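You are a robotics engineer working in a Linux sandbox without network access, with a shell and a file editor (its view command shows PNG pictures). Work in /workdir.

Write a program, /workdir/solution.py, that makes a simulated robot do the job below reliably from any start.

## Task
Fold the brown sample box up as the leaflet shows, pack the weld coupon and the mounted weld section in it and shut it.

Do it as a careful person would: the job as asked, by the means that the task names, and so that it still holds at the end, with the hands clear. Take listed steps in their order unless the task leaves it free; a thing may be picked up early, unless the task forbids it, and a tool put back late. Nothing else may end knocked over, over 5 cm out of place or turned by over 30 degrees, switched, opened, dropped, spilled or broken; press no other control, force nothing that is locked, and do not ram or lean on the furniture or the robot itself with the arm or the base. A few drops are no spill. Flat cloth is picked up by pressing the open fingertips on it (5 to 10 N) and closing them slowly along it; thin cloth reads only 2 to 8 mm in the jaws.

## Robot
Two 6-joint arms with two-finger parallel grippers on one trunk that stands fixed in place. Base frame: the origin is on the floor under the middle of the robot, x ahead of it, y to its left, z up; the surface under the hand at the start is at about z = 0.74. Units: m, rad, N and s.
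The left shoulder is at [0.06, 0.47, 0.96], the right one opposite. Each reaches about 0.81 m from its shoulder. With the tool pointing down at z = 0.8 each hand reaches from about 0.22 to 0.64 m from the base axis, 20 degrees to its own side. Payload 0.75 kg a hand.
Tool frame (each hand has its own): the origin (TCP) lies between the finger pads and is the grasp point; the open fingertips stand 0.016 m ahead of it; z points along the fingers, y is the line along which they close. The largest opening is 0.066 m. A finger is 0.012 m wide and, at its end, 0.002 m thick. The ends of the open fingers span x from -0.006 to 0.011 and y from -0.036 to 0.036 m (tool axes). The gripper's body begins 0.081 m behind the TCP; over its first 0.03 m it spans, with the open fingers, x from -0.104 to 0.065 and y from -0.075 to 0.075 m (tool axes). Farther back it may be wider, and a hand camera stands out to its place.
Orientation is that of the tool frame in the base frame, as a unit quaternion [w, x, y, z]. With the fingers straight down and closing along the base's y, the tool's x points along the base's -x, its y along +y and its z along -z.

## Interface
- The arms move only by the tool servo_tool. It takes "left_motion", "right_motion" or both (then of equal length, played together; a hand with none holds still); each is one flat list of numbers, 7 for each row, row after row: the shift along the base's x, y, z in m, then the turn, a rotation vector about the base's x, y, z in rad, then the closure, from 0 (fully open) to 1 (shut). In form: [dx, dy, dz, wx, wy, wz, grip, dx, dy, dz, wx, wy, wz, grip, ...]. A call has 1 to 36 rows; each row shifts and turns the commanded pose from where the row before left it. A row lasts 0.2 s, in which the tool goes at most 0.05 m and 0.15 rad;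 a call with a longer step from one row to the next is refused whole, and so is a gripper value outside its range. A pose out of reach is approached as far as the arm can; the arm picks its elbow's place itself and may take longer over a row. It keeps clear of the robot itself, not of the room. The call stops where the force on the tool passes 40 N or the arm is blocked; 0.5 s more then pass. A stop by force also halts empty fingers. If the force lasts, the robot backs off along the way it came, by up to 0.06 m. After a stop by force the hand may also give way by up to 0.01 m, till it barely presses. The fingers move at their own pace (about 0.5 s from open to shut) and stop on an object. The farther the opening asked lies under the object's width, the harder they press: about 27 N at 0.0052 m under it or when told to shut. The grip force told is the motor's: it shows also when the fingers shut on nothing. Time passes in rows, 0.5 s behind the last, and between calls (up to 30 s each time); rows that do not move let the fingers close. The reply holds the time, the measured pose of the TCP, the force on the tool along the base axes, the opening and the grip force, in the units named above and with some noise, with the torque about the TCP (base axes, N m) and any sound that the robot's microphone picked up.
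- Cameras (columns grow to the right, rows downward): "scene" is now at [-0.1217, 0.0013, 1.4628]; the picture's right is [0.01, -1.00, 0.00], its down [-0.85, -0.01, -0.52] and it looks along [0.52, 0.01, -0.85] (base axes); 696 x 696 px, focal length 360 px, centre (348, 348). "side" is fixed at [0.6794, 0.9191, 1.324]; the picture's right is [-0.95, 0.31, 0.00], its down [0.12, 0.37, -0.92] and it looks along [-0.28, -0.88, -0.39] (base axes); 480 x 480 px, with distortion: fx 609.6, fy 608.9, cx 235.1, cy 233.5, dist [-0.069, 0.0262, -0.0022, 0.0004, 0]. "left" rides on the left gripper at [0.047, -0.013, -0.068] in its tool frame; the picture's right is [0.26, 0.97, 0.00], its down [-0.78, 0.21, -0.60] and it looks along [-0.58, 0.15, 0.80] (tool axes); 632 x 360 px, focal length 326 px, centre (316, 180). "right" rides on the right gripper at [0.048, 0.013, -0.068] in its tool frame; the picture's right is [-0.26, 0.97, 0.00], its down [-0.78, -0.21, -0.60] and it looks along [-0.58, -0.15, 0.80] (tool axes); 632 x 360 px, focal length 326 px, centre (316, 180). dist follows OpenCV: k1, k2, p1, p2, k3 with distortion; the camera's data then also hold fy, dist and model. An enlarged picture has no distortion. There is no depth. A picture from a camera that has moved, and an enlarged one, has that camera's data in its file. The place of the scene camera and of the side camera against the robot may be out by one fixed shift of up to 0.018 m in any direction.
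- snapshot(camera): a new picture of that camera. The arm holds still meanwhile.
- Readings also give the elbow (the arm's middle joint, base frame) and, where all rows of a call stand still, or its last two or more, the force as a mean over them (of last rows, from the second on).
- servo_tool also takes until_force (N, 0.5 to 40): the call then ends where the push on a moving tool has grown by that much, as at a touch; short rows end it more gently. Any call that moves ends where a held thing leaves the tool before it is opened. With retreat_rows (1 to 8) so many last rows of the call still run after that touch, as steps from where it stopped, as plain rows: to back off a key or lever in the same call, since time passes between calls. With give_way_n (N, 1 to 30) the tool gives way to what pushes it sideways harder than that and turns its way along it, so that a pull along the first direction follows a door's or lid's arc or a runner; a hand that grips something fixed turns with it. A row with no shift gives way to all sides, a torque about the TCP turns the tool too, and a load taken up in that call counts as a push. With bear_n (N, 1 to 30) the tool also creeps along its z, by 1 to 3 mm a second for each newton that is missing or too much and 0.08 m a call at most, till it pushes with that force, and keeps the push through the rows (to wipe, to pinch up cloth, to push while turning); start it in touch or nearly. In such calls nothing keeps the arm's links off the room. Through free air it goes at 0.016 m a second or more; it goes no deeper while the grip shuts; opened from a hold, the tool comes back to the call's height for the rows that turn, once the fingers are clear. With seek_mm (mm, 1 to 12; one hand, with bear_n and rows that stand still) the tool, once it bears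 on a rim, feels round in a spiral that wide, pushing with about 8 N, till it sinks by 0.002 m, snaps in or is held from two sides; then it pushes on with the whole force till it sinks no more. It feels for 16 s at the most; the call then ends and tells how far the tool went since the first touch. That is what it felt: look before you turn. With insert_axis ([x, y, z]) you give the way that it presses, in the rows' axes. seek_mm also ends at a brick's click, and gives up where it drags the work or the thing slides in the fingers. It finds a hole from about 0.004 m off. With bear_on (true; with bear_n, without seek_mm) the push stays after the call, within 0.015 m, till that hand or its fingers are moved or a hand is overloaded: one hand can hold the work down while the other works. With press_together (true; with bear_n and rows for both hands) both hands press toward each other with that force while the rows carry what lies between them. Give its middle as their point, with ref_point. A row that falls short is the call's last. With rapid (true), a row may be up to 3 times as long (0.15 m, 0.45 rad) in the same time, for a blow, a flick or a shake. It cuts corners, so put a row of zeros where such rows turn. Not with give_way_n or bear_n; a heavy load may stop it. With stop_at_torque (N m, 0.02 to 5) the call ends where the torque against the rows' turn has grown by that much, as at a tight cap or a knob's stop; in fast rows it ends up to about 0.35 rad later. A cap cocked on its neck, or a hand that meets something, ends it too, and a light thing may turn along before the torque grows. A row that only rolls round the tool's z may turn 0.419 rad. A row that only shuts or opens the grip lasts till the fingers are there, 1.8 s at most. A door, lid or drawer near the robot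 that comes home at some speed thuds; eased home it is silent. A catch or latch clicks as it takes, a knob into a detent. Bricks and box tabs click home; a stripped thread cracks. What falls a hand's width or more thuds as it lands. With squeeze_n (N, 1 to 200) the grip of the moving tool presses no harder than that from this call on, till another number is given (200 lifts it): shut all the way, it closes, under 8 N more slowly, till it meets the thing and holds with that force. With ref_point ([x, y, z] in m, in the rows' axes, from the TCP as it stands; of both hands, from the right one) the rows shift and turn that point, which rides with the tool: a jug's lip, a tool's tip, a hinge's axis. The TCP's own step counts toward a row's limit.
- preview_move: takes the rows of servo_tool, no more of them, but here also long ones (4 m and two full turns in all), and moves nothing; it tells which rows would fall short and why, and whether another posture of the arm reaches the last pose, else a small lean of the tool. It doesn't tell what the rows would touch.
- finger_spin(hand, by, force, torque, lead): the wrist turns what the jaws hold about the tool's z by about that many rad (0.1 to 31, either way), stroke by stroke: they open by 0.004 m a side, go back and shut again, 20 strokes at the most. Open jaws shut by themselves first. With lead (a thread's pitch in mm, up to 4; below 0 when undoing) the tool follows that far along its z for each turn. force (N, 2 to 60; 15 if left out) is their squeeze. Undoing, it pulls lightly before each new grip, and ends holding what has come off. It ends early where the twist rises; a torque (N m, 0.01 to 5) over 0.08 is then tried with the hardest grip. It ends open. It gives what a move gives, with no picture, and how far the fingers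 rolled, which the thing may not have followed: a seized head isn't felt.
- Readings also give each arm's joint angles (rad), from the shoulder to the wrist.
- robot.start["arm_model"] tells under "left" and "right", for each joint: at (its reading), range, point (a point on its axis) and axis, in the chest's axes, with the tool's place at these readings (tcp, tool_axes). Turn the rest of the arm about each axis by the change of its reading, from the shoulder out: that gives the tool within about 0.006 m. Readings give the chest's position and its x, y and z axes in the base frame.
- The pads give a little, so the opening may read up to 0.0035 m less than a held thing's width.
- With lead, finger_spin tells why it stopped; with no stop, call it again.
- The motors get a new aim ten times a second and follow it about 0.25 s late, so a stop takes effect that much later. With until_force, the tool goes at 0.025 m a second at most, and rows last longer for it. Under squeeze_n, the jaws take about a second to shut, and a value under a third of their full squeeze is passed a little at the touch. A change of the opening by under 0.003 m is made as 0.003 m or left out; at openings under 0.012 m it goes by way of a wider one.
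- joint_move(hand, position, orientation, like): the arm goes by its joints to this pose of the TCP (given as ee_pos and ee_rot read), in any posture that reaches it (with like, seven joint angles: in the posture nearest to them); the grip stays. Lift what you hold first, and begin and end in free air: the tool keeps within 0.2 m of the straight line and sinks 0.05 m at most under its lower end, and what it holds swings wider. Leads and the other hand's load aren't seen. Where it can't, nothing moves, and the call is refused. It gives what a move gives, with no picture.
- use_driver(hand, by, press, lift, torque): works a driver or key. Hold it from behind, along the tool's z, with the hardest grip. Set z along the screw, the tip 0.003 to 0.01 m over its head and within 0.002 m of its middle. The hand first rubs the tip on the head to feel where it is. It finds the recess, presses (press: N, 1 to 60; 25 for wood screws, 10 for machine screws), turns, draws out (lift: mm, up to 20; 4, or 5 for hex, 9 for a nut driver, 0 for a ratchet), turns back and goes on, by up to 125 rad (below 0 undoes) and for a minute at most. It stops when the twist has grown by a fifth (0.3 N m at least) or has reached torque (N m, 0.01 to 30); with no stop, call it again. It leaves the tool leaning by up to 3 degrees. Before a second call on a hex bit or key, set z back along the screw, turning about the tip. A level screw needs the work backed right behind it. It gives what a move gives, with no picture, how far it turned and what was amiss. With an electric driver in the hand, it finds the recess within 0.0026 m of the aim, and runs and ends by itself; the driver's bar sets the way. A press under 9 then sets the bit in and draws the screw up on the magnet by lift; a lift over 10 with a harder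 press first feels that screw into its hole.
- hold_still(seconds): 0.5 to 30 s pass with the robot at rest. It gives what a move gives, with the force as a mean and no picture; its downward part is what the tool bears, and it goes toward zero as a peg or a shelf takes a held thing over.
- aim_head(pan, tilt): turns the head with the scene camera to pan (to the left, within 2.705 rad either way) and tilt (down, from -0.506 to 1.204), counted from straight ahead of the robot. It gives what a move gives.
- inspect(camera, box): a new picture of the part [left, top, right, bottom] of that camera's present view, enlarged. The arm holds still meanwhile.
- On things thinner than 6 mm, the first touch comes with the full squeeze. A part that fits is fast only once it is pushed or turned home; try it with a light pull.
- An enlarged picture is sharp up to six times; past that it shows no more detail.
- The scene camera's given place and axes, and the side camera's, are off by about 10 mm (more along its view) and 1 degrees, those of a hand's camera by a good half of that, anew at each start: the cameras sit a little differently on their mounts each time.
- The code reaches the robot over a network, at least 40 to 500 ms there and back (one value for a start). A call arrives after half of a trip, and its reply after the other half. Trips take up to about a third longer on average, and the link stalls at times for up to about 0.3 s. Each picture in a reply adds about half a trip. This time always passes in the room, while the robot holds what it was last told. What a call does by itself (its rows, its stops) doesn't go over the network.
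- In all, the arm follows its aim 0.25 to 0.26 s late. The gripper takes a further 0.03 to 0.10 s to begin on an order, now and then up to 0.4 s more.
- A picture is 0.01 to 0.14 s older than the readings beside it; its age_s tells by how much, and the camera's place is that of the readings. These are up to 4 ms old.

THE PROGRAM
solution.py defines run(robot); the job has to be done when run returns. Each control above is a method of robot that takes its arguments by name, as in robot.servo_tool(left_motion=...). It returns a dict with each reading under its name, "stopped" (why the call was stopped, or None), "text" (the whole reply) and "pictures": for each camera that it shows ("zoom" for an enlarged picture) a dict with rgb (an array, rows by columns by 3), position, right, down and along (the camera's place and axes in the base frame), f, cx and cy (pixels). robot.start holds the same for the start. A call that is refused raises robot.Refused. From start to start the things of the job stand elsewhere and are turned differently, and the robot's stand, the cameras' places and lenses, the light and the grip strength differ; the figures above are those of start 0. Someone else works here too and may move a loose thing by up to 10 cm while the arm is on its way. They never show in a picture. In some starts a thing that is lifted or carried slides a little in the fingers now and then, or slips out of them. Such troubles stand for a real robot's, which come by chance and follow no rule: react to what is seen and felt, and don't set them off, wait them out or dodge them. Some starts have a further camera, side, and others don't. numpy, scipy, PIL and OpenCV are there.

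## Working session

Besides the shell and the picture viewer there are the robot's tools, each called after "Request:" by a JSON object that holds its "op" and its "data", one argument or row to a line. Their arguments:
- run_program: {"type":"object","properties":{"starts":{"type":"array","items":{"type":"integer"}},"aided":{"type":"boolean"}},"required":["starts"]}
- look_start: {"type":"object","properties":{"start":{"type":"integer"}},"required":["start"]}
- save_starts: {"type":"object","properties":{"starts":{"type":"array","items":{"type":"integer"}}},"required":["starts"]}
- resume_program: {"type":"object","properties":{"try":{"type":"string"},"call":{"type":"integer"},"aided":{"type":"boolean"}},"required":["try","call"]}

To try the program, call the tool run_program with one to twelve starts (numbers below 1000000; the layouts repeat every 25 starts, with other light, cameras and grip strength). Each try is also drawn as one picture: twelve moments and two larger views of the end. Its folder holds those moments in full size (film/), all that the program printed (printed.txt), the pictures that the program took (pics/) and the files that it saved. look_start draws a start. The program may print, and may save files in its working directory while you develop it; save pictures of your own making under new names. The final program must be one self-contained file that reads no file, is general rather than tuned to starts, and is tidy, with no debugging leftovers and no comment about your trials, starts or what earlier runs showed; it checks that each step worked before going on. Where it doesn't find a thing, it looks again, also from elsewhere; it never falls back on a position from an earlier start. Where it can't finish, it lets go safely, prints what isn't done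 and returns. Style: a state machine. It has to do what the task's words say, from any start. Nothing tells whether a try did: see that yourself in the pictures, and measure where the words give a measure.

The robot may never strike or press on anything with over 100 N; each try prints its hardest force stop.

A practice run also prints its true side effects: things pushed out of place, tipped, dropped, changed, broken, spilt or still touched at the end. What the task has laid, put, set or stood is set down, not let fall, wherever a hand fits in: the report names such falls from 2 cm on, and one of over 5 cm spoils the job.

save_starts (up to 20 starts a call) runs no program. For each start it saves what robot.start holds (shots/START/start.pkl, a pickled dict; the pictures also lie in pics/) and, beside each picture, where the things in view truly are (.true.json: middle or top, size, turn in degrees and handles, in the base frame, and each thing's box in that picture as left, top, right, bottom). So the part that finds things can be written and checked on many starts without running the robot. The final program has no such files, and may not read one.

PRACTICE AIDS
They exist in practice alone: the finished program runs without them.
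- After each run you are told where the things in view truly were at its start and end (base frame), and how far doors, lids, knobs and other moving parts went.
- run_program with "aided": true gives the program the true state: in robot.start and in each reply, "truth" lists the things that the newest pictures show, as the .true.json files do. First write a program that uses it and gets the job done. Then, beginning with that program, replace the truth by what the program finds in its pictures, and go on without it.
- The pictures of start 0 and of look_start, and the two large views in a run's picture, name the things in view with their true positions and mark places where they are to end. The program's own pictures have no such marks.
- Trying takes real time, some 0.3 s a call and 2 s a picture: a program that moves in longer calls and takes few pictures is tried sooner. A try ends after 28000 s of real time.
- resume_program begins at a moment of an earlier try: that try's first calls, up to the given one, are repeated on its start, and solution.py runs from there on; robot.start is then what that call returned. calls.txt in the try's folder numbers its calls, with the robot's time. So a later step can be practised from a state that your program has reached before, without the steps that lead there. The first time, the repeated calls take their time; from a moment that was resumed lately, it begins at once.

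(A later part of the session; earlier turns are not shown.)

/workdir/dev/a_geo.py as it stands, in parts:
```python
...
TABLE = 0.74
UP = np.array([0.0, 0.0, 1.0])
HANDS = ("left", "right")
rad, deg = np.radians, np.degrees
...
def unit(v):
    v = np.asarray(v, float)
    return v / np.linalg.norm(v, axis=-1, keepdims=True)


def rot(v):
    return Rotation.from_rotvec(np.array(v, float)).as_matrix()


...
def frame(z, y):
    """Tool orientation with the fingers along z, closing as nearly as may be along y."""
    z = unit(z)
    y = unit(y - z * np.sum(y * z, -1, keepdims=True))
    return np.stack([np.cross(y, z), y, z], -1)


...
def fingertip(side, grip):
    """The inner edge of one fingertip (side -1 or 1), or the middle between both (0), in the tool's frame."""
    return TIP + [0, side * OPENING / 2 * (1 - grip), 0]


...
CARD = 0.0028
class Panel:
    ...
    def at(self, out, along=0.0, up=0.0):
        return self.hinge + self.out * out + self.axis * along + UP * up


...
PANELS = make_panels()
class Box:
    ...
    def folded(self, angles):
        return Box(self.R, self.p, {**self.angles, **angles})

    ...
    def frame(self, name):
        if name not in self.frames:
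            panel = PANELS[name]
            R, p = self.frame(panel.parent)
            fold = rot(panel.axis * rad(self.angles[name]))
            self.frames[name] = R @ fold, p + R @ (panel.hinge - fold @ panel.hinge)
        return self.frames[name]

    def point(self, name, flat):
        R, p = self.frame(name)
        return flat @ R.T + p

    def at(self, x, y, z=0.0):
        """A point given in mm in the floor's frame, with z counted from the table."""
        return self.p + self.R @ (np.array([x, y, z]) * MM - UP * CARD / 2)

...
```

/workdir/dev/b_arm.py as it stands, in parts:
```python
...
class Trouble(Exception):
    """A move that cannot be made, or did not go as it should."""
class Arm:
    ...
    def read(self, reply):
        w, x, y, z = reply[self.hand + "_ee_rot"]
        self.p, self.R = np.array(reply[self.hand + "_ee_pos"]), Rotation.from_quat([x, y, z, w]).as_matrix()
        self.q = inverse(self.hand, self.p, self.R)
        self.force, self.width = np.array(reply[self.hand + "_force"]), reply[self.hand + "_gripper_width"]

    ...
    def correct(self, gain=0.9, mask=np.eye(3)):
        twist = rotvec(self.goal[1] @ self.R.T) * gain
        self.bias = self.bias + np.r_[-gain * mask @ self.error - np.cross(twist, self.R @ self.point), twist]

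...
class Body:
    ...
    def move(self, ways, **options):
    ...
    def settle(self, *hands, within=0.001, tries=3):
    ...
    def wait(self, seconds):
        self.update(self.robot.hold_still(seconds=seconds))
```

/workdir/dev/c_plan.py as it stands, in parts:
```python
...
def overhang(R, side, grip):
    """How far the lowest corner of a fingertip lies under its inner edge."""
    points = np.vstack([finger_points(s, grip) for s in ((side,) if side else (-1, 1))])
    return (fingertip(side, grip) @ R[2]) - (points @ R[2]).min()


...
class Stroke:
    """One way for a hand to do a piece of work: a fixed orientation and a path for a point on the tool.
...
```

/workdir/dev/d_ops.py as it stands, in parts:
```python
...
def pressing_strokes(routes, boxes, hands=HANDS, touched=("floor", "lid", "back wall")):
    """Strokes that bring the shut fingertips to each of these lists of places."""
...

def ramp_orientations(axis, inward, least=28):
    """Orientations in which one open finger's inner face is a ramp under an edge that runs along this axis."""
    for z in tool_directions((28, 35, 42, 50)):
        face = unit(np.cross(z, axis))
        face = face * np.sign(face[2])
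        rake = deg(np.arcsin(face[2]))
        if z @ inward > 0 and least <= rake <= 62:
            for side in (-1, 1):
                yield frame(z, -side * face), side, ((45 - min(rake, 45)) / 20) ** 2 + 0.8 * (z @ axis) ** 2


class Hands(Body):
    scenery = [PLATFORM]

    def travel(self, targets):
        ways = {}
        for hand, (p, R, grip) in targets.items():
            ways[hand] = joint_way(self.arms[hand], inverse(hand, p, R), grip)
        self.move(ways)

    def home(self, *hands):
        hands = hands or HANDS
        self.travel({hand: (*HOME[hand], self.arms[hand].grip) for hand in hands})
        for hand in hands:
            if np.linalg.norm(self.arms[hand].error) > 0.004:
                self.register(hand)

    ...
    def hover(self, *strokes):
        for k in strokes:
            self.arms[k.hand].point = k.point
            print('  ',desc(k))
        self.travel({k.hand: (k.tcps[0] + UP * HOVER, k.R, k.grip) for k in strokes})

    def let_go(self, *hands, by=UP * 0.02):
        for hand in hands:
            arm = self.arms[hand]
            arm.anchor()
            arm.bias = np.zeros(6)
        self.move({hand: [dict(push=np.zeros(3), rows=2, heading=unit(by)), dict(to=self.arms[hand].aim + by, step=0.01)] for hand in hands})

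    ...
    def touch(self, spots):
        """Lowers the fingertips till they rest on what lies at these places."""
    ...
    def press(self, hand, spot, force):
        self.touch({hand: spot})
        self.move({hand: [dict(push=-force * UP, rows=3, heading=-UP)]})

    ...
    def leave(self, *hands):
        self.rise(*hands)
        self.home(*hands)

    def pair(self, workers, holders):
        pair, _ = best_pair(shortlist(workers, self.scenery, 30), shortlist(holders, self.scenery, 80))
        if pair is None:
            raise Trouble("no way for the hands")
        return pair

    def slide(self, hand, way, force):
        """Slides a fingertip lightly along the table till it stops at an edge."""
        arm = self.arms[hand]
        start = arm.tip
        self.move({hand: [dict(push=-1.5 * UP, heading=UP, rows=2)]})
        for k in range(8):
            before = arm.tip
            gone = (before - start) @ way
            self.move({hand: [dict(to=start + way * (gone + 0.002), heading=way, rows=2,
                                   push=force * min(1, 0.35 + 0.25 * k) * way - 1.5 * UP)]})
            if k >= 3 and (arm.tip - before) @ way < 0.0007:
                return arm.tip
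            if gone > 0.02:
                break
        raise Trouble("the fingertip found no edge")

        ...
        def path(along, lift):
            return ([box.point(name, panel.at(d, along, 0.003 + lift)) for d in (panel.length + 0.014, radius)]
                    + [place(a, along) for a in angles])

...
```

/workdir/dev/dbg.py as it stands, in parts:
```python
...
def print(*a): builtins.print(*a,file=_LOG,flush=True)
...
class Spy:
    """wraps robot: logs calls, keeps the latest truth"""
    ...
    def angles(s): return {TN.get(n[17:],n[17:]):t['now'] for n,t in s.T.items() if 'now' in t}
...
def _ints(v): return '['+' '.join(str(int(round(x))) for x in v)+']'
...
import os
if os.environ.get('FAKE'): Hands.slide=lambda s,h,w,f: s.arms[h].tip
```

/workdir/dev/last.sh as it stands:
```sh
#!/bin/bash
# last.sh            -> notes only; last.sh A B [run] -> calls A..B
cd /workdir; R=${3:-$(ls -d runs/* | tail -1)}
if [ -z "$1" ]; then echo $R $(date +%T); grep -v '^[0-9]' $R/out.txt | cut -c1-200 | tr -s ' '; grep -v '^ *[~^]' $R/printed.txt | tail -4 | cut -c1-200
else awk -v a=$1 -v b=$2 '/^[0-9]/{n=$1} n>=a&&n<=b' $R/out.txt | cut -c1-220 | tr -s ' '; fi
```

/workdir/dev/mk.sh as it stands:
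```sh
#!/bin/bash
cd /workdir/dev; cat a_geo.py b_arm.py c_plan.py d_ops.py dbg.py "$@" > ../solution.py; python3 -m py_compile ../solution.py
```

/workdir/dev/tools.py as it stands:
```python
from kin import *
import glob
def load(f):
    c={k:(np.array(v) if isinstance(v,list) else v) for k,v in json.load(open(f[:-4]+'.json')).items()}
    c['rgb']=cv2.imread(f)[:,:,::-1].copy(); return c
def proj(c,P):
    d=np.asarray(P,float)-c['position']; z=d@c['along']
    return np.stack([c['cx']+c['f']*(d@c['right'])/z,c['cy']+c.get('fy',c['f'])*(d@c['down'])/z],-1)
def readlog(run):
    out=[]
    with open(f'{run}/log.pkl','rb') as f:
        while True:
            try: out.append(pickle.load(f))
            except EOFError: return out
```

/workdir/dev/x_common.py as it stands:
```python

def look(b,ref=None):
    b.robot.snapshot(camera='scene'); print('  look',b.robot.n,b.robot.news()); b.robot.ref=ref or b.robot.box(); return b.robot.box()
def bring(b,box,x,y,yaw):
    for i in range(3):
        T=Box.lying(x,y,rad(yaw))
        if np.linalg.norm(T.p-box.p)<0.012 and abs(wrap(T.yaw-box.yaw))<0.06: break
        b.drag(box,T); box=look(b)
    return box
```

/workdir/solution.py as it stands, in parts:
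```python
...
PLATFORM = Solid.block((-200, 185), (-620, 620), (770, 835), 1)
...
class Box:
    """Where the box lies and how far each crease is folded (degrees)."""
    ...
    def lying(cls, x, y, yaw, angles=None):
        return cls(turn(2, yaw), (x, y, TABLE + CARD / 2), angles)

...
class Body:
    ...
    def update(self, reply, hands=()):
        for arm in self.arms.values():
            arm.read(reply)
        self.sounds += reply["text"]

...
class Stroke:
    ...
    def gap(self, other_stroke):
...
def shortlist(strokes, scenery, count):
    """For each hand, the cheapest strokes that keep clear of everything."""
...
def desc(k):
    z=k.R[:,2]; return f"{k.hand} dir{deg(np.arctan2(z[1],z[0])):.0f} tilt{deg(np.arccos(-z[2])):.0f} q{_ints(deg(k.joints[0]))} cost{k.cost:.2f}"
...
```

View /workdir/start0/pics/000_scene.png

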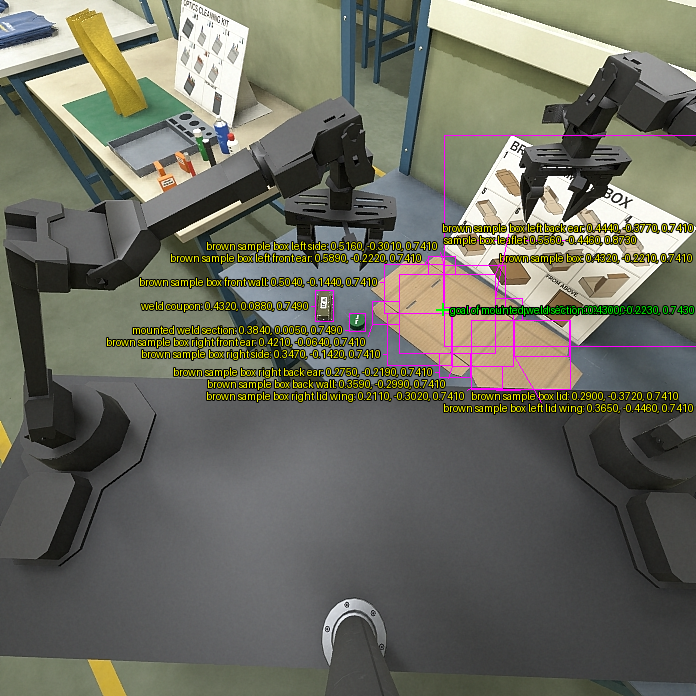

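```bash
cd /workdir; cat runs/019_start10/out.txt | cut -c1-200; cat > /tmp/l.py <<'E'
import sys; sys.path.insert(0,'/workdir/dev')
from tools import *
L=readlog('/workdir/runs/019_start10')
np.set_printoptions(precision=1,suppress=True,linewidth=200)
T={}
for i,d in enumerate(L):
    for t in d.get('truth',[]): T[t['name']]=t
    if 41<=i<=84:
        b=T['brown sample box']; yaw=np.radians(b['yaw']); R=np.array([[np.cos(yaw),-np.sin(yaw),0],[np.sin(yaw),np.cos(yaw),0],[0,0,1]])
        c=np.array([*b['centre'][:2],0.74])
        print(i,d['call'][:6],*[ (np.array(d[h+'_ee_pos'])-c)@R*1000 for h in('left','right')],*[np.array(d[h+'_force'])@R for h in('left','right')],len(d.get('truth',[])))
E
python3 /tmp/l.py
```

```text
  look 4 box=(433,-84,180.0,0)
   left dir-90 tilt15 q[-53 56 58 -11 54 -47] cost0.05
   right dir0 tilt0 q[19 36 98 0 46 19] cost0.00
  look 19 box=(456,6,157.0,0)
   left dir0 tilt0 q[-46 55 60 0 65 -46] cost0.00
   right dir0 tilt0 q[39 41 87 0 51 39] cost0.00
  look 32 box=(456,21,151.0,0)
   right dir75 tilt42 q[23 22 145 114 35 -62] cost0.06
   left dir-90 tilt30 q[-51 58 59 -28 42 -34] cost0.20
  look 65 box=(458,26,151.0,0)
   right dir90 tilt30 q[35 32 115 61 28 42] cost0.45
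  look 69 box=(458,27,151.0,0)
   left dir-75 tilt50 q[-36 32 126 -122 35 31] cost0.66
  look 81 box=(463,26,151.0,0)
83  l[125 -36 21] e[0 -1 0] F[1 1 -3]  
84  l[115 -35 32] e[0 0 0] F[0 0 -4] box=(463,25,151.0,0) 
85  l[101 -36 38] e[0 -1 0] F[5 -1 2]  
86  l[85 -35 38] e[0 0 -1] F[5 0 1]  
87  l[71 -34 34] e[0 1 1] F[5 0 1]  
88  l[59 -37 22] e[-1 -2 0] F[3 0 3]  
89  l[59 -37 22] e[-1 -2 -1] F[3 -1 1]  
90  l[59 -35 22] e[-1 0 0] F[5 -1 1]  
91    
92  l[113 -34 35] e[0 1 1] F[-5 0 -3]  
  look 97 box=(462,24,151.0,0)
   left dir-60 tilt30 q[-64 66 43 3 41 57] cost0.66
  look 101 
   right dir105 tilt50 q[24 72 36 53 72 138] cost1.36
  look 115 box=(449,32,150.0,0)
117  r[-124 35 22] e[1 0 2] F[-7 -9 -4]  
118  r[-114 37 32] e[0 2 0] F[-6 -10 -3]  
119  r[-101 35 38] e[0 0 0] F[-6 -9 -4]  
120  r[-84 35 40] e[1 0 0] F[-6 -9 -4]  
121  r[-72 35 34] e[-1 0 0] F[-5 -9 -3]  
122  r[-60 35 26] e[0 0 3] F[-1 -2 1]  
123  r[-59 35 24] e[0 0 1] F[-1 0 2]  
124  r[-58 36 19] e[1 1 -4] F[4 6 2]  
125  r[-58 36 20] e[1 1 -3] F[-1 -1 1]  
126    
127  r[-112 35 35] e[1 0 2] F[5 7 2]  
  look 133 box=(447,33,151.0,0)
41 servo_ [-0.2 95.5 14.7] [ -4.9 315.7  42.4] [-7.1  2.3 15.5] [0.2 0.5 2.6] 16
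42 servo_ [-0.2 95.5 14.7] [ -5.2 315.9  36.4] [-5.2  3.2 15.1] [0.8 2.4 3.3] 16
43 servo_ [-0.3 95.3 14.5] [ -6.  316.1  36.2] [-6.8  2.3 14. ] [ 2.1 15.4 23.6] 16
44 servo_ [-0.4 95.2 14.5] [ -6.5 316.2  36.1] [-5.8  3.3 14.7] [ 4.  19.5 32.2] 16
45 servo_ [-0.1 95.5 14.6] [ -5.7 316.3  36.6] [-1.7  1.  18. ] [-1.8 -2.  -2.5] 16
46 servo_ [-0.2 95.3 14.6] [ -6.1 315.8  36.3] [-5.7  2.5 15. ] [ 3.3 12.4 14.9] 16
47 servo_ [-0.2 95.3 14.6] [ -6.2 315.8  36.3] [-4.9  2.5 15.4] [ 3.3 15.8 17. ] 16
48 servo_ [-0.2 95.4 14.6] [ -6.7 313.5  36.7] [-2.8  1.4 16.3] [ 1.8  8.8 10. ] 16
49 servo_ [-0.1 95.4 14.7] [ -5.8 308.6  36.9] [-2.2  0.6 15.8] [2.2 4.7 1.7] 16
50 servo_ [ 0.1 95.7 14.5] [ -6.3 308.   36.7] [-0.1  0.3 17.1] [ 1.8 13.1 10.5] 16
51 servo_ [-0.2 94.7 14.5] [ -6.9 307.   36.5] [ 0.4 -1.1 18.6] [ 2.8 12.2  9.5] 16
52 servo_ [-0.2 94.9 14.4] [ -6.8 307.2  36.6] [ 0.8 -1.  18.8] [ 2.7 13.9 10.8] 16
53 servo_ [ 0.5 95.  14.4] [ -6.  307.3  36.6] [ 0.9 -2.2 19.4] [ 2.3 13.6 10.8] 16
54 servo_ [ 1.5 95.3 14.6] [ -1.4 307.4  45.6] [ 0.5 -1.1 18.6] [-1.5  4.6 -4.8] 16
55 servo_ [ 1.5 95.3 14.7] [ -0.5 298.5  80.7] [-0.8 -0.4 17.8] [-1.  1. -4.] 16
56 servo_ [ 1.5 95.3 14.7] [ -0.4 285.4 108.5] [-0.8 -1.1 17.3] [-0.7  1.2 -2.9] 16
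57 servo_ [ 1.5 95.3 14.7] [  0.5 269.9 133. ] [ 0.3 -0.4 17.8] [ 0.2  0.5 -4.8] 16
58 servo_ [ 1.5 95.3 14.7] [  0.6 251.4 154.7] [-0.2 -1.9 17.4] [-0.8  0.  -2.5] 16
59 servo_ [ 1.5 95.3 14.7] [  0.2 229.5 175.6] [ 0.2 -0.4 17.3] [2.3 3.1 0.3] 16
60 servo_ [ 1.5 95.3 14.7] [ -0.1 275.8 112.7] [ 0.1 -2.1 17.5] [-0.6 -1.1  2.5] 16
61 servo_ [ 1.5 95.3 14.7] [  1.6 304.8 112.4] [-0.9 -0.4 18.1] [-1.7 -4.2 -2.7] 16
62 servo_ [ 1.5 96.7 31.9] [ -5.5 306.3 112.4] [-3.3  2.  -4.6] [-1.3 -2.9 -2.5] 16
63 servo_ [ -1.   96.9 145.3] [ -6.2 306.4 162.9] [-0.7 -0.7 -4. ] [ 1.4 -0.3 -4. ] 16
64 servo_ [ 356.5 -253.1  290.9] [-51.6 480.5 289.8] [-3.4 -0.5  0.9] [-1.1 -0.6 -2.5] 9Traceback (most recent call last):
  File "/tmp/l.py", line 11, in <module>
    print(i,d['call'][:6],*[ (np.array(d[h+'_ee_pos'])-c)@R*1000 for h in('left','right')],*[np.array(d[h+'_force'])@R for h in('left','right')],len(d.get('truth',[])))
                                       ~^^^^^^^^^^^^^
KeyError: 'left_ee_pos'
```

View /workdir/runs/019_start10/film.png

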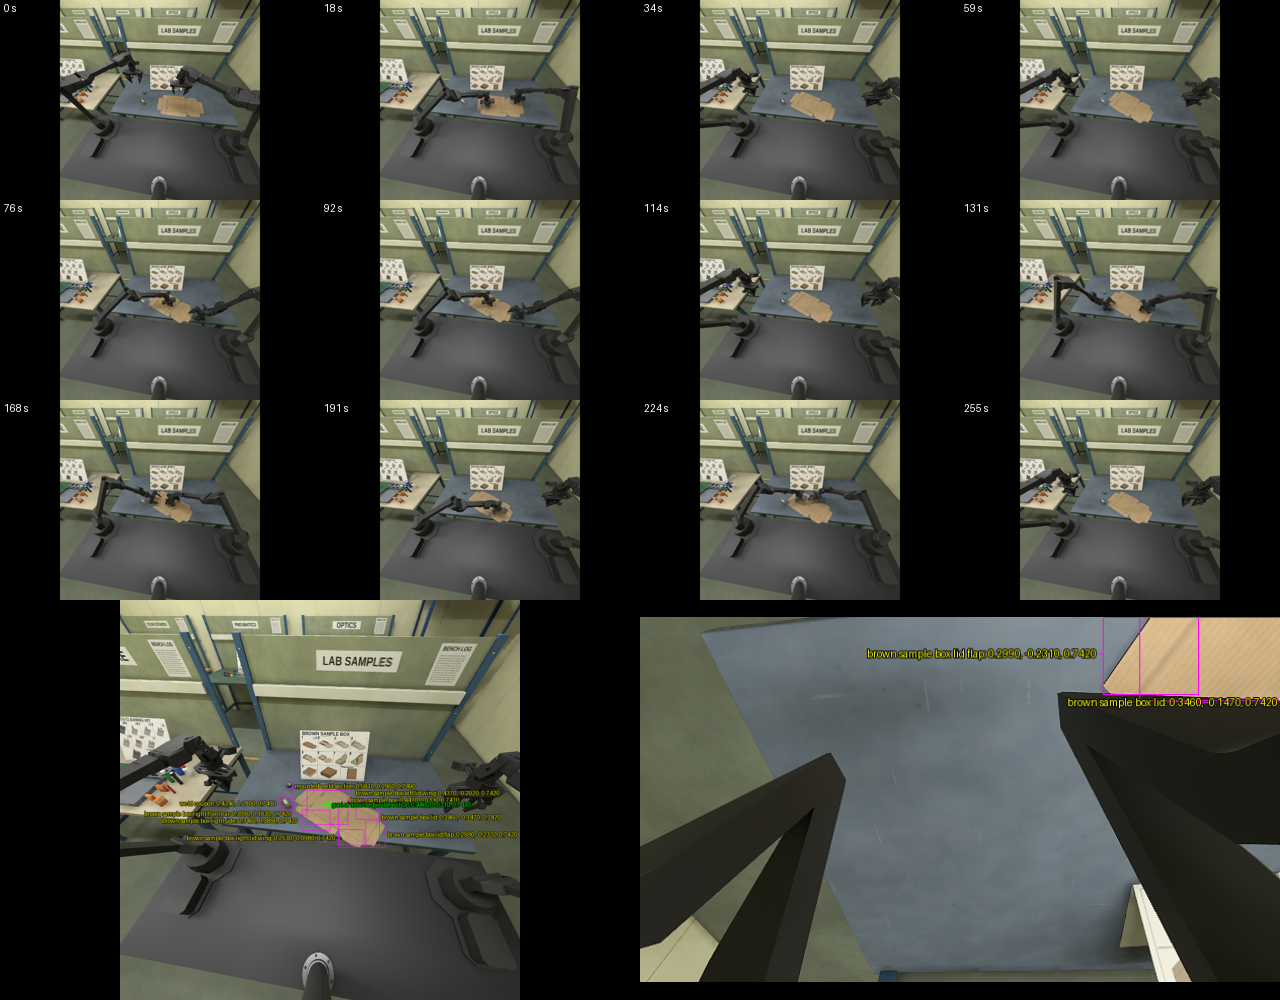

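```bash
cd /workdir/dev; cat > e11.py <<'E'
def steep(axis,inward,tilt):
    for skew in (0,15,-15,28,-28):
        face=unit(inward*np.cos(rad(tilt))+UP*np.sin(rad(tilt)))
        z=rot(face*rad(skew))@unit(inward*np.sin(rad(tilt))-UP*np.cos(rad(tilt)))
        for side in (-1,1):
            yield frame(z,-side*face),side,(skew/20)**2
def trial(b,box,name,tilt,forces,along=0):
    S=b.robot; panel=PANELS[name]; out,axis=box.R@panel.out,box.R@panel.axis
    edge=box.point(name,panel.at(panel.length,along))
    workers=(Stroke(h,R,fingertip(side,0),0.0,np.array([edge+out*0.008,edge-out*0.02])+UP*(overhang(R,side,0)-CARD/2),[box,box],c,(side,),(name,)) for h in HANDS for R,side,c in steep(axis,-out,tilt))
    s=panel.out[0]
    holders=pressing_strokes([([box.at(s*x,y,2.8)],((x-20)/80)**2+(y/60)**2) for x in (20,-10,-40,-70) for y in (-40,0,40)],[box])
    w,h=b.pair(workers,holders); print('TRIAL',name,tilt)
    b.hover(w,h); b.press(h.hand,h.path[0],22); b.touch({w.hand:w.path[0]})
    arm=b.arms[w.hand]; start=arm.tip; way=-out
    b.move({w.hand:[dict(push=-1*UP,heading=UP,rows=2)]})
    for f in forces:
        gone=(arm.tip-start)@way
        b.move({w.hand:[dict(to=start+way*(gone+0.001),heading=way,rows=3,push=f*way-1*UP)],h.hand:[dict(push=-22*UP-0.5*f*way,rows=3)]})
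        a=[S.angles()[name]]
        if f>3:
            for i in range(2): b.wait(1.5); a.append(S.angles()[name])
        print('   f',f,a,_ints((arm.tip-S.box().at(0,0))@box.R*10000),_ints(arm.force@box.R))
        if a[-1]>6: break
    b.let_go(w.hand,by=out*0.02); b.let_go(h.hand); b.leave(*HANDS)
    return look(b)
def run(robot):
    S=Spy(robot); b=Hands(S); b.home(); box=look(b)
    F=[1,2,3,4,6,8,10,13]
    box=trial(b,box,'left side',25,F)
    box=trial(b,box,'right side',12,F)
    if box.angles['left side']<1: box=trial(b,box,'left side',38,F)
E
./mk.sh x_common.py e11.py; python3 fake.py 10 0.433 -0.084 180 >/dev/null; grep -v '^[0-9]' /tmp/fake/out.txt | grep -v '   f'
```

```text
  look 2 box=(433,-84,180.0,0)Traceback (most recent call last):
  File "/workdir/dev/fake.py", line 31, in <module>
    runpy.run_path('/workdir/solution.py')['run'](Fake())
    ~~~~~~~~~~~~~~~~~~~~~~~~~~~~~~~~~~~~~~~~~~~~~^^^^^^^^
  File "/workdir/solution.py", line 795, in run
    box=trial(b,box,'left side',25,F)
  File "/workdir/solution.py", line 778, in trial
    w,h=b.pair(workers,holders); print('TRIAL',name,tilt)
        ~~~~~~^^^^^^^^^^^^^^^^^
  File "/workdir/solution.py", line 603, in pair
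    raise Trouble("no way for the hands")
<run_path>.Trouble: no way for the hands
```

```bash
cd /workdir/dev; cat > /tmp/t.py <<'E'
import runpy,os
os.chdir('/tmp/fake')
G=runpy.run_path('/workdir/solution.py'); globals().update({k:v for k,v in G.items() if k!='print' and not k.startswith('__')})
box=Box.lying(0.433,-0.084,rad(180))
for name,tilt in (('left side',25),('right side',12),('left side',38)):
    panel=PANELS[name]; out,axis=box.R@panel.out,box.R@panel.axis
    edge=box.point(name,panel.at(panel.length,0))
    workers=[Stroke(h,R,fingertip(side,0),0.0,np.array([edge+out*0.008,edge-out*0.02])+UP*(overhang(R,side,0)-CARD/2),[box,box],c,(side,),(name,)) for h in HANDS for R,side,c in steep(axis,-out,tilt)]
    print([round(w.cost,1) for w in workers]); W=shortlist(workers,[PLATFORM],30); print([desc(k) for k in W])
    s=panel.out[0]
    H=shortlist(pressing_strokes([([box.at(s*x,y,2.8)],((x-20)/80)**2+(y/60)**2) for x in (20,-10,-40,-70) for y in (-40,0,40)],[box]),[PLATFORM],80)
    print(len(H),max(w.gap(h) for w in W for h in H if h.hand!=w.hand))
E
python3 /tmp/t.py
```

```text
[np.float64(inf), np.float64(inf), np.float64(inf), np.float64(inf), np.float64(inf), np.float64(inf), np.float64(inf), np.float64(inf), np.float64(inf), np.float64(inf), np.float64(inf), np.float64(inf), np.float64(inf), np.float64(inf), np.float64(inf), np.float64(inf), np.float64(inf), np.float64(inf), np.float64(inf), np.float64(inf)]
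[]Traceback (most recent call last):
  File "/tmp/t.py", line 12, in <module>
    print(len(H),max(w.gap(h) for w in W for h in H if h.hand!=w.hand))
                 ~~~^^^^^^^^^^^^^^^^^^^^^^^^^^^^^^^^^^^^^^^^^^^^^^^^^^
ValueError: max() iterable argument is empty
```

```bash
cd /workdir/dev; python3 - <<'E'
s=open('e11.py').read()
s=s[:s.index('def run')]+'''def run(robot):
    S=Spy(robot); b=Hands(S); b.home(); box=look(b)
    F=[1,2,3,4,6,8,10,13]
    box=bring(b,box,0.39,-0.13,155)
    box=trial(b,box,'left side',25,F)
    if box.angles['left side']<1: box=trial(b,box,'left side',12,F)
    box=bring(b,box,0.46,0.0,155)
    box=trial(b,box,'right side',15,F)
    if box.angles['right side']<1: box=trial(b,box,'right side',35,F)
'''
open('e11.py','w').write(s)
E
./mk.sh x_common.py e11.py; cat fake.py; python3 fake.py 10 0.39 -0.13 155 >/dev/null; grep -v '^[0-9]' /tmp/fake/out.txt | grep -v '   f'
```

```text
"""kinematic stand-in that only catches Python errors: fake.py [start]"""
import sys,os,json,glob,pickle,runpy,numpy as np
from scipy.spatial.transform import Rotation as Rot
os.environ['FAKE']='1'
st=int(sys.argv[1]) if len(sys.argv)>1 else 10
class Fake:
    class Refused(Exception): pass
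    def __init__(s):
        s.start=pickle.load(open(f'/workdir/shots/{st}/start.pkl','rb'))
        d=json.load(open(f'/workdir/shots/{st}/pics/000_scene.true.json')); s.start['truth']=d if isinstance(d,list) else d['things']
        if len(sys.argv)>4:
            for t in s.start['truth']:
                if t['name']=='brown sample box': t['centre'][:2]=map(float,sys.argv[2:4]); t['yaw']=float(sys.argv[4])
                for a in sys.argv[5:]:
                    if t['name'].endswith(a.split('=')[0].replace('_',' ')): t['now']=float(a.split('=')[1])
        s.s=dict(s.start); s.s['text']=''; s.s['stopped']=None
        s.P={h:np.array(s.s[h+'_ee_pos']) for h in('left','right')}; s.R={h:Rot.from_quat(np.roll(s.s[h+'_ee_rot'],-1)) for h in s.P}
    def servo_tool(s,**k):
        for h in s.P:
            if h+'_motion' not in k: continue
            M=np.array(k[h+'_motion']).reshape(-1,7); assert len(M)<=36 and np.isfinite(M).all()
            assert np.linalg.norm(M[:,:3],axis=1).max()<=.05 and np.linalg.norm(M[:,3:6],axis=1).max()<=.15 and 0<=M[:,6].min() and M[:,6].max()<=1
            for r in M: s.P[h]=s.P[h]+r[:3]; s.R[h]=Rot.from_rotvec(r[3:6])*s.R[h]
            p=s.P[h].copy(); w=0.033*(1-M[-1,6]); low=min(s.R[h].apply([0,y,0.016])[2] for y in(w,-w)); p[2]=max(p[2],0.742-low)
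            s.s[h+'_ee_pos']=p.tolist(); s.s[h+'_ee_rot']=np.roll(s.R[h].as_quat(),1).tolist(); s.s[h+'_gripper_width']=2*w
        return dict(s.s)
    def inspect(s,**k): return {**s.s,'pictures':{'zoom':s.start['pictures']['scene']}}
    def __getattr__(s,n): return lambda **k: dict(s.s)
os.makedirs('/tmp/fake',exist_ok=True); os.chdir('/tmp/fake')
for f in glob.glob('*'): os.remove(f)
runpy.run_path('/workdir/solution.py')['run'](Fake())
  look 2 box=(390,-130,155.0,0)
TRIAL left side 25
   right dir155 tilt25 q[26 62 48 19 87 137] cost0.10
   left dir-60 tilt30 q[-62 62 52 2 37 120] cost0.35
  look 42 
TRIAL left side 12
   right dir155 tilt12 q[30 54 61 10 72 -39] cost0.00
   left dir-30 tilt30 q[-69 61 53 26 45 -111] cost0.76
  look 80 
   left dir-60 tilt15 q[-59 58 54 0 52 -118] cost0.05
   right dir0 tilt0 q[21 18 135 0 27 81] cost0.00
  look 97 
   left dir-60 tilt15 q[-59 58 54 0 52 -118] cost0.05
   right dir0 tilt0 q[21 18 135 0 27 81] cost0.00
  look 114 
   left dir-60 tilt15 q[-59 58 54 0 52 -118] cost0.05
   right dir0 tilt0 q[21 18 135 0 27 81] cost0.00
  look 131 Traceback (most recent call last):
  File "/workdir/dev/fake.py", line 31, in <module>
    runpy.run_path('/workdir/solution.py')['run'](Fake())
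    ~~~~~~~~~~~~~~~~~~~~~~~~~~~~~~~~~~~~~~~~~~~~~^^^^^^^^
  File "/workdir/solution.py", line 799, in run
    box=trial(b,box,'right side',15,F)
  File "/workdir/solution.py", line 778, in trial
    w,h=b.pair(workers,holders); print('TRIAL',name,tilt)
        ~~~~~~^^^^^^^^^^^^^^^^^
  File "/workdir/solution.py", line 603, in pair
    raise Trouble("no way for the hands")
<run_path>.Trouble: no way for the hands
```

Request:
{"op": "run_program", "data": {
  "starts": [10],
  "aided": true
}}

```text
start 10: the program ran to its end; ended at 418 s after 212 calls; force stops 0; side effects: none; picture: runs/020_start10/film.png
truly, at the start (base frame, m): brown sample box middle [0.433, -0.084, 0.741], turned 180.0 degrees; weld coupon middle [0.434, 0.28, 0.749], turned 43.0 degrees; brown sample box inside top [0.433, -0.085, 0.743], turned 180.0 degrees; mounted weld section middle [0.581, 0.296, 0.749], turned -99.0 degrees; brown sample box right side middle [0.317, -0.084, 0.741], turned to 0.0 degrees (shut 90.0, open 0.0); brown sample box right back ear middle [0.318, -0.189, 0.741], turned to 0.0 degrees (shut 90.0, open 0.0); brown sample box right front ear middle [0.318, 0.024, 0.741], turned to -0.0 degrees (shut 90.0, open 0.0); brown sample box back wall middle [0.433, -0.19, 0.741], turned to -0.0 degrees (shut 90.0, open 0.0); brown sample box front wall middle [0.433, 0.022, 0.741], turned to -0.0 degrees (shut 90.0, open 0.0); brown sample box wall top middle [0.433, 0.049, 0.741], turned to -0.0 degrees (shut 90.0, open 0.0); brown sample box inner wall middle [0.433, 0.076, 0.741], turned to 0.0 degrees (shut 90.0, open 0.0); brown sample box right lid wing middle [0.328, -0.293, 0.741], turned to 0.0 degrees (shut 90.0, open 0.0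); brown sample box left side middle [0.549, -0.084, 0.741], turned to 0.0 degrees (shut 90.0, open 0.0); brown sample box lid middle [0.433, -0.29, 0.741], turned to 0.0 degrees (shut 90.0, open 0.0); brown sample box left back ear middle [0.549, -0.189, 0.741], turned to 0.0 degrees (shut 90.0, open 0.0); brown sample box left front ear middle [0.549, 0.024, 0.741], turned to -0.0 degrees (shut 90.0, open 0.0)
truly, at the end (base frame, m): brown sample box middle [0.465, -0.013, 0.742], turned 158.0 degrees; weld coupon middle [0.434, 0.28, 0.749], turned 43.0 degrees; brown sample box inside top [0.464, -0.015, 0.743], turned 158.0 degrees; mounted weld section middle [0.581, 0.296, 0.749], turned -99.0 degrees; brown sample box lid flap middle [0.35, -0.293, 0.742], turned to 0.2 degrees (shut 90.0, open 0.0); brown sample box lid middle [0.387, -0.204, 0.741], turned to 0.0 degrees (shut 90.0, open 0.0); brown sample box right lid wing middle [0.288, -0.167, 0.742], turned to 0.3 degrees (shut 90.0, open 0.0); brown sample box left lid wing middle [0.483, -0.247, 0.742], turned to 0.2 degrees (shut 90.0, open 0.0); brown sample box right front ear middle [0.399, 0.13, 0.742], turned to 0.1 degrees (shut 90.0, open 0.0)
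truly, parts that move: brown sample box right side turns from 90 (shut) to 0 (open) degrees: 0 at the start, 0 to 0.3 on the way, 0.1 at the end; brown sample box right back ear turns from 90 (shut) to 0 (open) degrees: 0 at the start, 0 to 0.2 on the way, 0.2 at the end; brown sample box right front ear turns from 90 (shut) to 0 (open) degrees: -0 at the start, -0 to 0.1 on the way, 0.1 at the end; brown sample box back wall turns from 90 (shut) to 0 (open) degrees: -0 at the start, -0.1 to 0.1 on the way, -0 at the end; brown sample box front wall turns from 90 (shut) to 0 (open) degrees: -0 at the start, -0 to -0 on the way, 0 at the end; brown sample box wall top turns from 90 (shut) to 0 (open) degrees: -0 at the start, -0 to -0 on the way, 0 at the end; brown sample box inner wall turns from 90 (shut) to 0 (open) degrees: 0 at the start, 0 to 0 on the way, -0 at the end; brown sample box right lid wing turns from 90 (shut) to 0 (open) degrees: 0 at the start, 0 to 0.4 on the way, 0.3 at the end
```

```bash
cd /workdir; dev/last.sh
```

```text
runs/020_start10 00:01:18
 look 4 box=(433,-84,180.0,0)
 left dir-60 tilt15 q[-56 53 64 -1 48 126] cost0.05
 right dir0 tilt0 q[27 40 90 0 50 27] cost0.00
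 look 20 box=(404,-126,166.0,0)
 left dir-60 tilt15 q[-59 58 54 0 52 122] cost0.05
 right dir0 tilt0 q[26 29 113 0 38 26] cost0.00
 look 36 box=(394,-129,161.0,0)
 left dir-60 tilt15 q[-60 58 55 0 52 121] cost0.05
 right dir0 tilt0 q[28 26 118 0 35 28] cost0.00
 look 51 box=(394,-129,159.0,0)
TRIAL left side 25
 right dir127 tilt29 q[23 56 60 29 74 -53] cost0.56
 left dir-60 tilt30 q[-62 62 51 2 37 121] cost0.35
 f 1 [0.2] [-1426 -27 54] [-6 -5 -1]
 f 2 [0.1] [-1418 -21 57] [-10 -7 -2]
 f 3 [0.1] [-1416 -18 57] [-11 -7 -3]
 f 4 [0.5, 1.0, 1.4] [-1417 -16 67] [-6 -3 -3]
 f 6 [1.7, 2.0, 2.4] [-1421 -19 77] [-8 -1 -2]
 f 8 [2.6, 2.9, 3.1] [-1419 -18 82] [-13 -3 -3]
 f 10 [3.0, 5.1, 5.3] [-1417 -16 99] [-13 -1 -2]
 f 13 [5.3, 5.5, 5.7] [-1414 -16 102] [-13 3 0]
 look 89 box=(394,-127,158.0,0)
TRIAL left side 12
 right dir158 tilt12 q[31 57 55 10 75 -41] cost0.00
 left dir-30 tilt30 q[-69 61 53 26 45 -111] cost0.76
 f 1 [0.8] [-1443 -25 9] [-6 -8 -1]
 f 2 [0.8] [-1420 -20 10] [-7 -8 -1]
 f 3 [0.8] [-1390 -19 9] [-8 -8 -1]
 f 4 [0.8, 1.3, 1.7] [-1390 -19 18] [-6 -2 -2]
 f 6 [2.0, 2.3, 2.6] [-1387 -20 26] [-8 -2 -3]
 f 8 [0.8, 1.2, 1.5] [-1393 -20 17] [-12 -5 -2]
 f 10 [1.9, 2.5, 2.8] [-1392 -25 25] [-11 0 -3]
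 f 13 [4.5, 4.9, 5.1] [-1390 -23 48] [-12 3 -1]
 look 126 Ls=1.1 box=(394,-125,158.0,0)
 left dir-60 tilt15 q[-59 57 56 0 52 -118] cost0.05
 right dir0 tilt0 q[20 20 132 0 29 80] cost0.00
 look 142 box=(459,-11,156.0,0)
TRIAL right side 15
 left dir-88 tilt31 q[-48 38 100 -52 26 -66] cost1.96
 right dir90 tilt30 q[43 52 71 34 40 50] cost0.20
 f 1 [0.2] [1475 17 27] [3 -1 2]
 f 2 [0.2] [1446 8 23] [4 -2 3]
 f 3 [0.0] [1426 3 23] [8 -3 2]
 f 4 [0.0, 0.0, 0.0] [1422 8 24] [13 -6 8]
 f 6 [0.0, 0.0, 0.0] [1417 16 20] [14 -5 7]
 f 8 [0.0, 0.0, 0.0] [1414 11 22] [17 -7 10]
 f 10 [0.0, 0.0, 0.0] [1418 20 20] [23 -7 9]
 f 13 [0.1, 0.1, 0.0] [1415 26 22] [23 -5 7]
 look 177 box=(461,-12,157.0,0)
TRIAL right side 35
 left dir-23 tilt35 q[-66 37 102 60 27 -5] cost0.50
 right dir90 tilt30 q[43 53 71 34 41 20] cost0.20
 f 1 [0.3] [1436 33 33] [3 -4 2]
 f 2 [0.3] [1386 12 36] [3 -4 2]
 f 3 [0.0] [1356 22 40] [11 -6 7]
 f 4 [-0.0, -0.0, -0.0] [1357 34 35] [17 -8 10]
 f 6 [-0.0, -0.0, -0.0] [1352 29 37] [18 -9 9]
 f 8 [-0.0, -0.0, -0.0] [1352 40 38] [18 -8 9]
 f 10 [-0.0, -0.0, -0.0] [1352 47 41] [22 -7 8]
 f 13 [-0.0, -0.0, 0.1] [1078 -177 107] [3 -3 2]
 look 212 box=(465,-13,158.0,0)
```

```bash
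cd /workdir/dev
cp d_ops.py old/d_ops_seesaw.py
python3 - <<'E'
s=open('d_ops.py').read()
a=s.index('def ramp_orientations'); b=s.index('class Hands')
s=s[:a]+'''def lifting_orientations(out):
    """Orientations in which one finger's inner face looks at an edge, leaning back from it a little."""
    for lean in (12, 20, 30):
        c, s = np.cos(rad(lean)), np.sin(rad(lean))
        face, down = UP * s - out * c, -UP * c - out * s
        for skew in (0, 14, -14, 28, -28):
            for side in (-1, 1):
                yield frame(rot(face * rad(skew)) @ down, -side * face), side, lean, ((lean - 14) / 18) ** 2 + (skew / 28) ** 2


'''+s[b:]
a=s.index('    def slide(')
s=s[:a]+'''    def meet_edge(self, hand, holder, way, force):
        """Slides a fingertip lightly along the table till it pushes on an edge with this force."""
        arm, hold = self.arms[hand], self.arms[holder].push
        start = arm.tip
        self.move({hand: [dict(push=-UP, heading=UP, rows=2)]})
        for share in (0.15, 0.3, 0.5, 0.75, 1, 1, 1, 1):
            gone = (arm.tip - start) @ way
            self.move({hand: [dict(to=start + way * (gone + 0.0015), heading=way, rows=2, push=force * share * way - UP)],
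                       holder: [dict(push=hold - 0.5 * force * share * way, rows=2)]})
            if (arm.tip - start) @ way > 0.02:
                break
            if share == 1 and (arm.tip - start) @ way - gone < 0.0007:
                return hold
        raise Trouble("the fingertip found no edge")

    def lift_edge(self, hand, holder, out, radius, top, force):
        """Lifts the edge that lies before a fingertip by friction, so that its crease sets a little open."""
        arm = self.arms[hand]
        hold = self.meet_edge(hand, holder, -out, force)
        hinge = arm.tip - out * radius

        def arc(angle):
            return hinge + radius * (out * np.cos(rad(angle)) + UP * np.sin(rad(angle)))

        stages = np.linspace(0, top, 5)
        for a, b in zip(stages, stages[1:]):
            self.move({hand: [dict(to=arc(x), push=-force * unit(arc(x) - hinge)) for x in np.linspace(a, b, 6)[1:]]})
            gone = arm.tip - hinge
            if np.linalg.norm([gone @ out, gone[2]]) < radius - 0.012:
                raise Trouble("the edge slipped off the fingertip")
        self.wait(2)
        self.move({hand: [dict(push=np.zeros(3), rows=3, heading=out)], holder: [dict(push=hold, rows=3)]})
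        return hinge

    def sweep(self, hand, place, angles, hold, back):
        """Carries a fingertip round a crease, holds it there so that the crease sets, and goes back."""
        arm = self.arms[hand]
        for a, b in zip(angles, angles[1:]):
            self.move({hand: [dict(to=place(x), rows=2) for x in ((a + b) / 2, b)]})
            arm.correct(0.7)
        self.settle(hand)
        self.wait(hold)
        arm.bias = arm.bias * 0.5
        self.move({hand: [dict(to=place(x), rows=2) for x in np.linspace(angles[-1], back, 7)[1:]]})

    def fold_up(self, box, name, top, hands=HANDS):
        """Folds a panel that lies flat on the table up and over."""
        panel = PANELS[name]
        out = box.R @ panel.out
        hinge = box.point(name, panel.hinge)
        axis = box.R @ panel.axis

        def place(angle, lean):
            """The fingertip, from the crease, when the finger has pushed the panel to this angle."""
            c, s = np.cos(rad(angle)), np.sin(rad(angle))
            down = rad(max(angle, 90 - lean))
            return ((out * c + UP * s) * panel.length + (out * s - UP * c) * CARD / 2
                    - (out * np.cos(down) + UP * np.sin(down)) * 0.011)

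        angles = (0, 50, 90, 120, top)
        boxes = [box.folded({name: a}) for a in angles]
        touched = (name, *(n for n, p in PANELS.items() if p.parent == name))
        workers = []
        for R, side, lean, cost in lifting_orientations(out):
            for along in (-0.03, 0, 0.03):
                for grip in (0.0, 0.55):
                    start = out * (panel.length + 0.008) + UP * (overhang(R, side, grip) - CARD / 2)
                    path = hinge + axis * along + np.array([start] + [place(a, lean) for a in angles[1:]])
                    for hand in hands:
                        workers.append(Stroke(hand, R, fingertip(side, grip), grip, path, boxes,
                                              cost + (along / 0.06) ** 2 + 0.2 * grip, (side,), touched))
                        workers[-1].lean = lean
        middle = box.point(panel.parent, PANELS[panel.parent].corners.mean(0)) + UP * CARD / 2
        holders = pressing_strokes([([middle + out * a + axis * b], (a / 0.1) ** 2 + (b / 0.08) ** 2)
                                    for a in (0, -0.03, -0.06) for b in (-0.05, 0, 0.05)], boxes[-1:])
        worker, holder = self.pair(workers, holders)
        hand, arm = worker.hand, self.arms[worker.hand]
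        self.hover(worker, holder)
        self.press(holder.hand, holder.path[0], 22)
        self.touch({hand: worker.path[0]})
        hinge = self.lift_edge(hand, holder.hand, out, panel.length, 50, 9)
        hinge = hinge + UP * (CARD / 2 + TABLE - worker.path[0][2])
        self.move({hand: [dict(to=hinge + out * (panel.length + 0.006) + UP * 0.034, step=0.01),
                          dict(to=hinge + out * (panel.length + 0.008) + UP * (worker.path[0][2] - TABLE + 0.002), step=0.01)]})
        self.settle(hand, tries=1)
        self.sweep(hand, lambda a: hinge + place(a, worker.lean), np.linspace(18, top, 6), 8, 70)
        self.let_go(hand, by=out * 0.01 + UP * 0.02)
        self.let_go(holder.hand)
        self.leave(*HANDS)
'''
open('d_ops.py','w').write(s)
s=open('dbg.py').read()
s=s.replace("Hands.slide=lambda s,h,w,f: s.arms[h].tip","Hands.meet_edge=lambda s,h,o,w,f: s.arms[o].push")
open('dbg.py','w').write(s)
E
cat > e12.py <<'E'
def attempt(b,f,*a,**k):
    try: f(*a,**k)
    except Trouble as e:
        print('TROUBLE',b.robot.n,e)
        if 'no way' not in str(e): b.let_go(*HANDS); b.leave(*HANDS)
    return look(b)
def run(robot):
    S=Spy(robot); b=Hands(S); b.home(); box=look(b)
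    box=bring(b,box,0.42,-0.10,155)
    box=attempt(b,b.fold_up,box,'left side',148)
    box=attempt(b,b.fold_up,box,'right side',148)
E
./mk.sh x_common.py e12.py; time python3 fake.py 10 0.42 -0.10 155 >/dev/null; grep -v '^[0-9]' /tmp/fake/out.txt | grep -v '   f'
```

```text
  look 2 box=(420,-100,155.0,0)
   right dir119 tilt24 q[22 56 61 26 69 129] cost0.73
   left dir-60 tilt30 q[-59 56 64 -1 31 35] cost0.29
TROUBLE 17 the edge slipped off the fingertip
  look 21 
   right dir25 tilt18 q[64 36 99 -22 32 14] cost2.43
   left dir-90 tilt30 q[-47 61 54 -28 46 -91] cost0.59
TROUBLE 37 the edge slipped off the fingertip
  look 41 
real	0m20.521s
user	0m19.750s
sys	0m0.396s
```

Request:
{"op": "run_program", "data": {
  "starts": [10],
  "aided": true
}}

```text
start 10: the program ran to its end; ended at 176 s after 92 calls; force stops 0; side effects: none; picture: runs/021_start10/film.png
truly, at the start (base frame, m): brown sample box middle [0.433, -0.084, 0.741], turned 180.0 degrees; weld coupon middle [0.434, 0.28, 0.749], turned 43.0 degrees; brown sample box inside top [0.433, -0.085, 0.743], turned 180.0 degrees; mounted weld section middle [0.581, 0.296, 0.749], turned -99.0 degrees; brown sample box right side middle [0.317, -0.084, 0.741], turned to 0.0 degrees (shut 90.0, open 0.0); brown sample box right back ear middle [0.318, -0.189, 0.741], turned to 0.0 degrees (shut 90.0, open 0.0); brown sample box right front ear middle [0.318, 0.024, 0.741], turned to -0.0 degrees (shut 90.0, open 0.0); brown sample box back wall middle [0.433, -0.19, 0.741], turned to -0.0 degrees (shut 90.0, open 0.0); brown sample box front wall middle [0.433, 0.022, 0.741], turned to -0.0 degrees (shut 90.0, open 0.0); brown sample box wall top middle [0.433,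 0.049, 0.741], turned to -0.0 degrees (shut 90.0, open 0.0); brown sample box inner wall middle [0.433, 0.076, 0.741], turned to 0.0 degrees (shut 90.0, open 0.0); brown sample box right lid wing middle [0.328, -0.293, 0.741], turned to 0.0 degrees (shut 90.0, open 0.0); brown sample box left side middle [0.549, -0.084, 0.741], turned to 0.0 degrees (shut 90.0, open 0.0); brown sample box lid middle [0.433, -0.29, 0.741], turned to 0.0 degrees (shut 90.0, open 0.0); brown sample box left back ear middle [0.549, -0.189, 0.741], turned to 0.0 degrees (shut 90.0, open 0.0); brown sample box left front ear middle [0.549, 0.024, 0.741], turned to -0.0 degrees (shut 90.0, open 0.0)
truly, at the end (base frame, m): brown sample box middle [0.424, -0.099, 0.741], turned 159.0 degrees; weld coupon middle [0.434, 0.28, 0.749], turned 43.0 degrees; brown sample box inside top [0.423, -0.1, 0.743], turned 159.0 degrees; mounted weld section middle [0.581, 0.296, 0.749], turned -99.0 degrees; brown sample box lid flap middle [0.317, -0.381, 0.742], turned to 0.3 degrees (shut 90.0, open 0.0); brown sample box lid middle [0.351, -0.292, 0.741], turned to -0.0 degrees (shut 90.0, open 0.0); brown sample box right lid wing middle [0.251, -0.257, 0.742], turned to 0.2 degrees (shut 90.0, open 0.0); brown sample box left lid wing middle [0.449, -0.332, 0.742], turned to 0.2 degrees (shut 90.0, open 0.0); brown sample box back wall middle [0.387, -0.198, 0.741], turned to 0.0 degrees (shut 90.0, open 0.0); brown sample box right back ear middle [0.279, -0.156, 0.742], turned to 0.2 degrees (shut 90.0, open 0.0); brown sample box left back ear middle [0.495, -0.238, 0.742], turned to 0.2 degrees (shut 90.0, open 0.0)
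truly, parts that move: brown sample box right side turns from 90 (shut) to 0 (open) degrees: 0 at the start, 0 to 6.1 on the way, 0.1 at the end; brown sample box right back ear turns from 90 (shut) to 0 (open) degrees: 0 at the start, 0 to 0.2 on the way, 0.2 at the end; brown sample box right front ear turns from 90 (shut) to 0 (open) degrees: -0 at the start, -0 to -0 on the way, 0 at the end; brown sample box back wall turns from 90 (shut) to 0 (open) degrees: -0 at the start, -0 to 0.1 on the way, 0 at the end; brown sample box front wall turns from 90 (shut) to 0 (open) degrees: -0 at the start, -0 to -0 on the way, 0 at the end; brown sample box wall top turns from 90 (shut) to 0 (open) degrees: -0 at the start, -0 to -0 on the way, -0 at the end; brown sample box inner wall turns from 90 (shut) to 0 (open) degrees: 0 at the start, 0 to 0 on the way, -0 at the end; brown sample box right lid wing turns from 90 (shut) to 0 (open) degrees: 0 at the start, 0 to 0.2 on the way, 0.2 at the end
```

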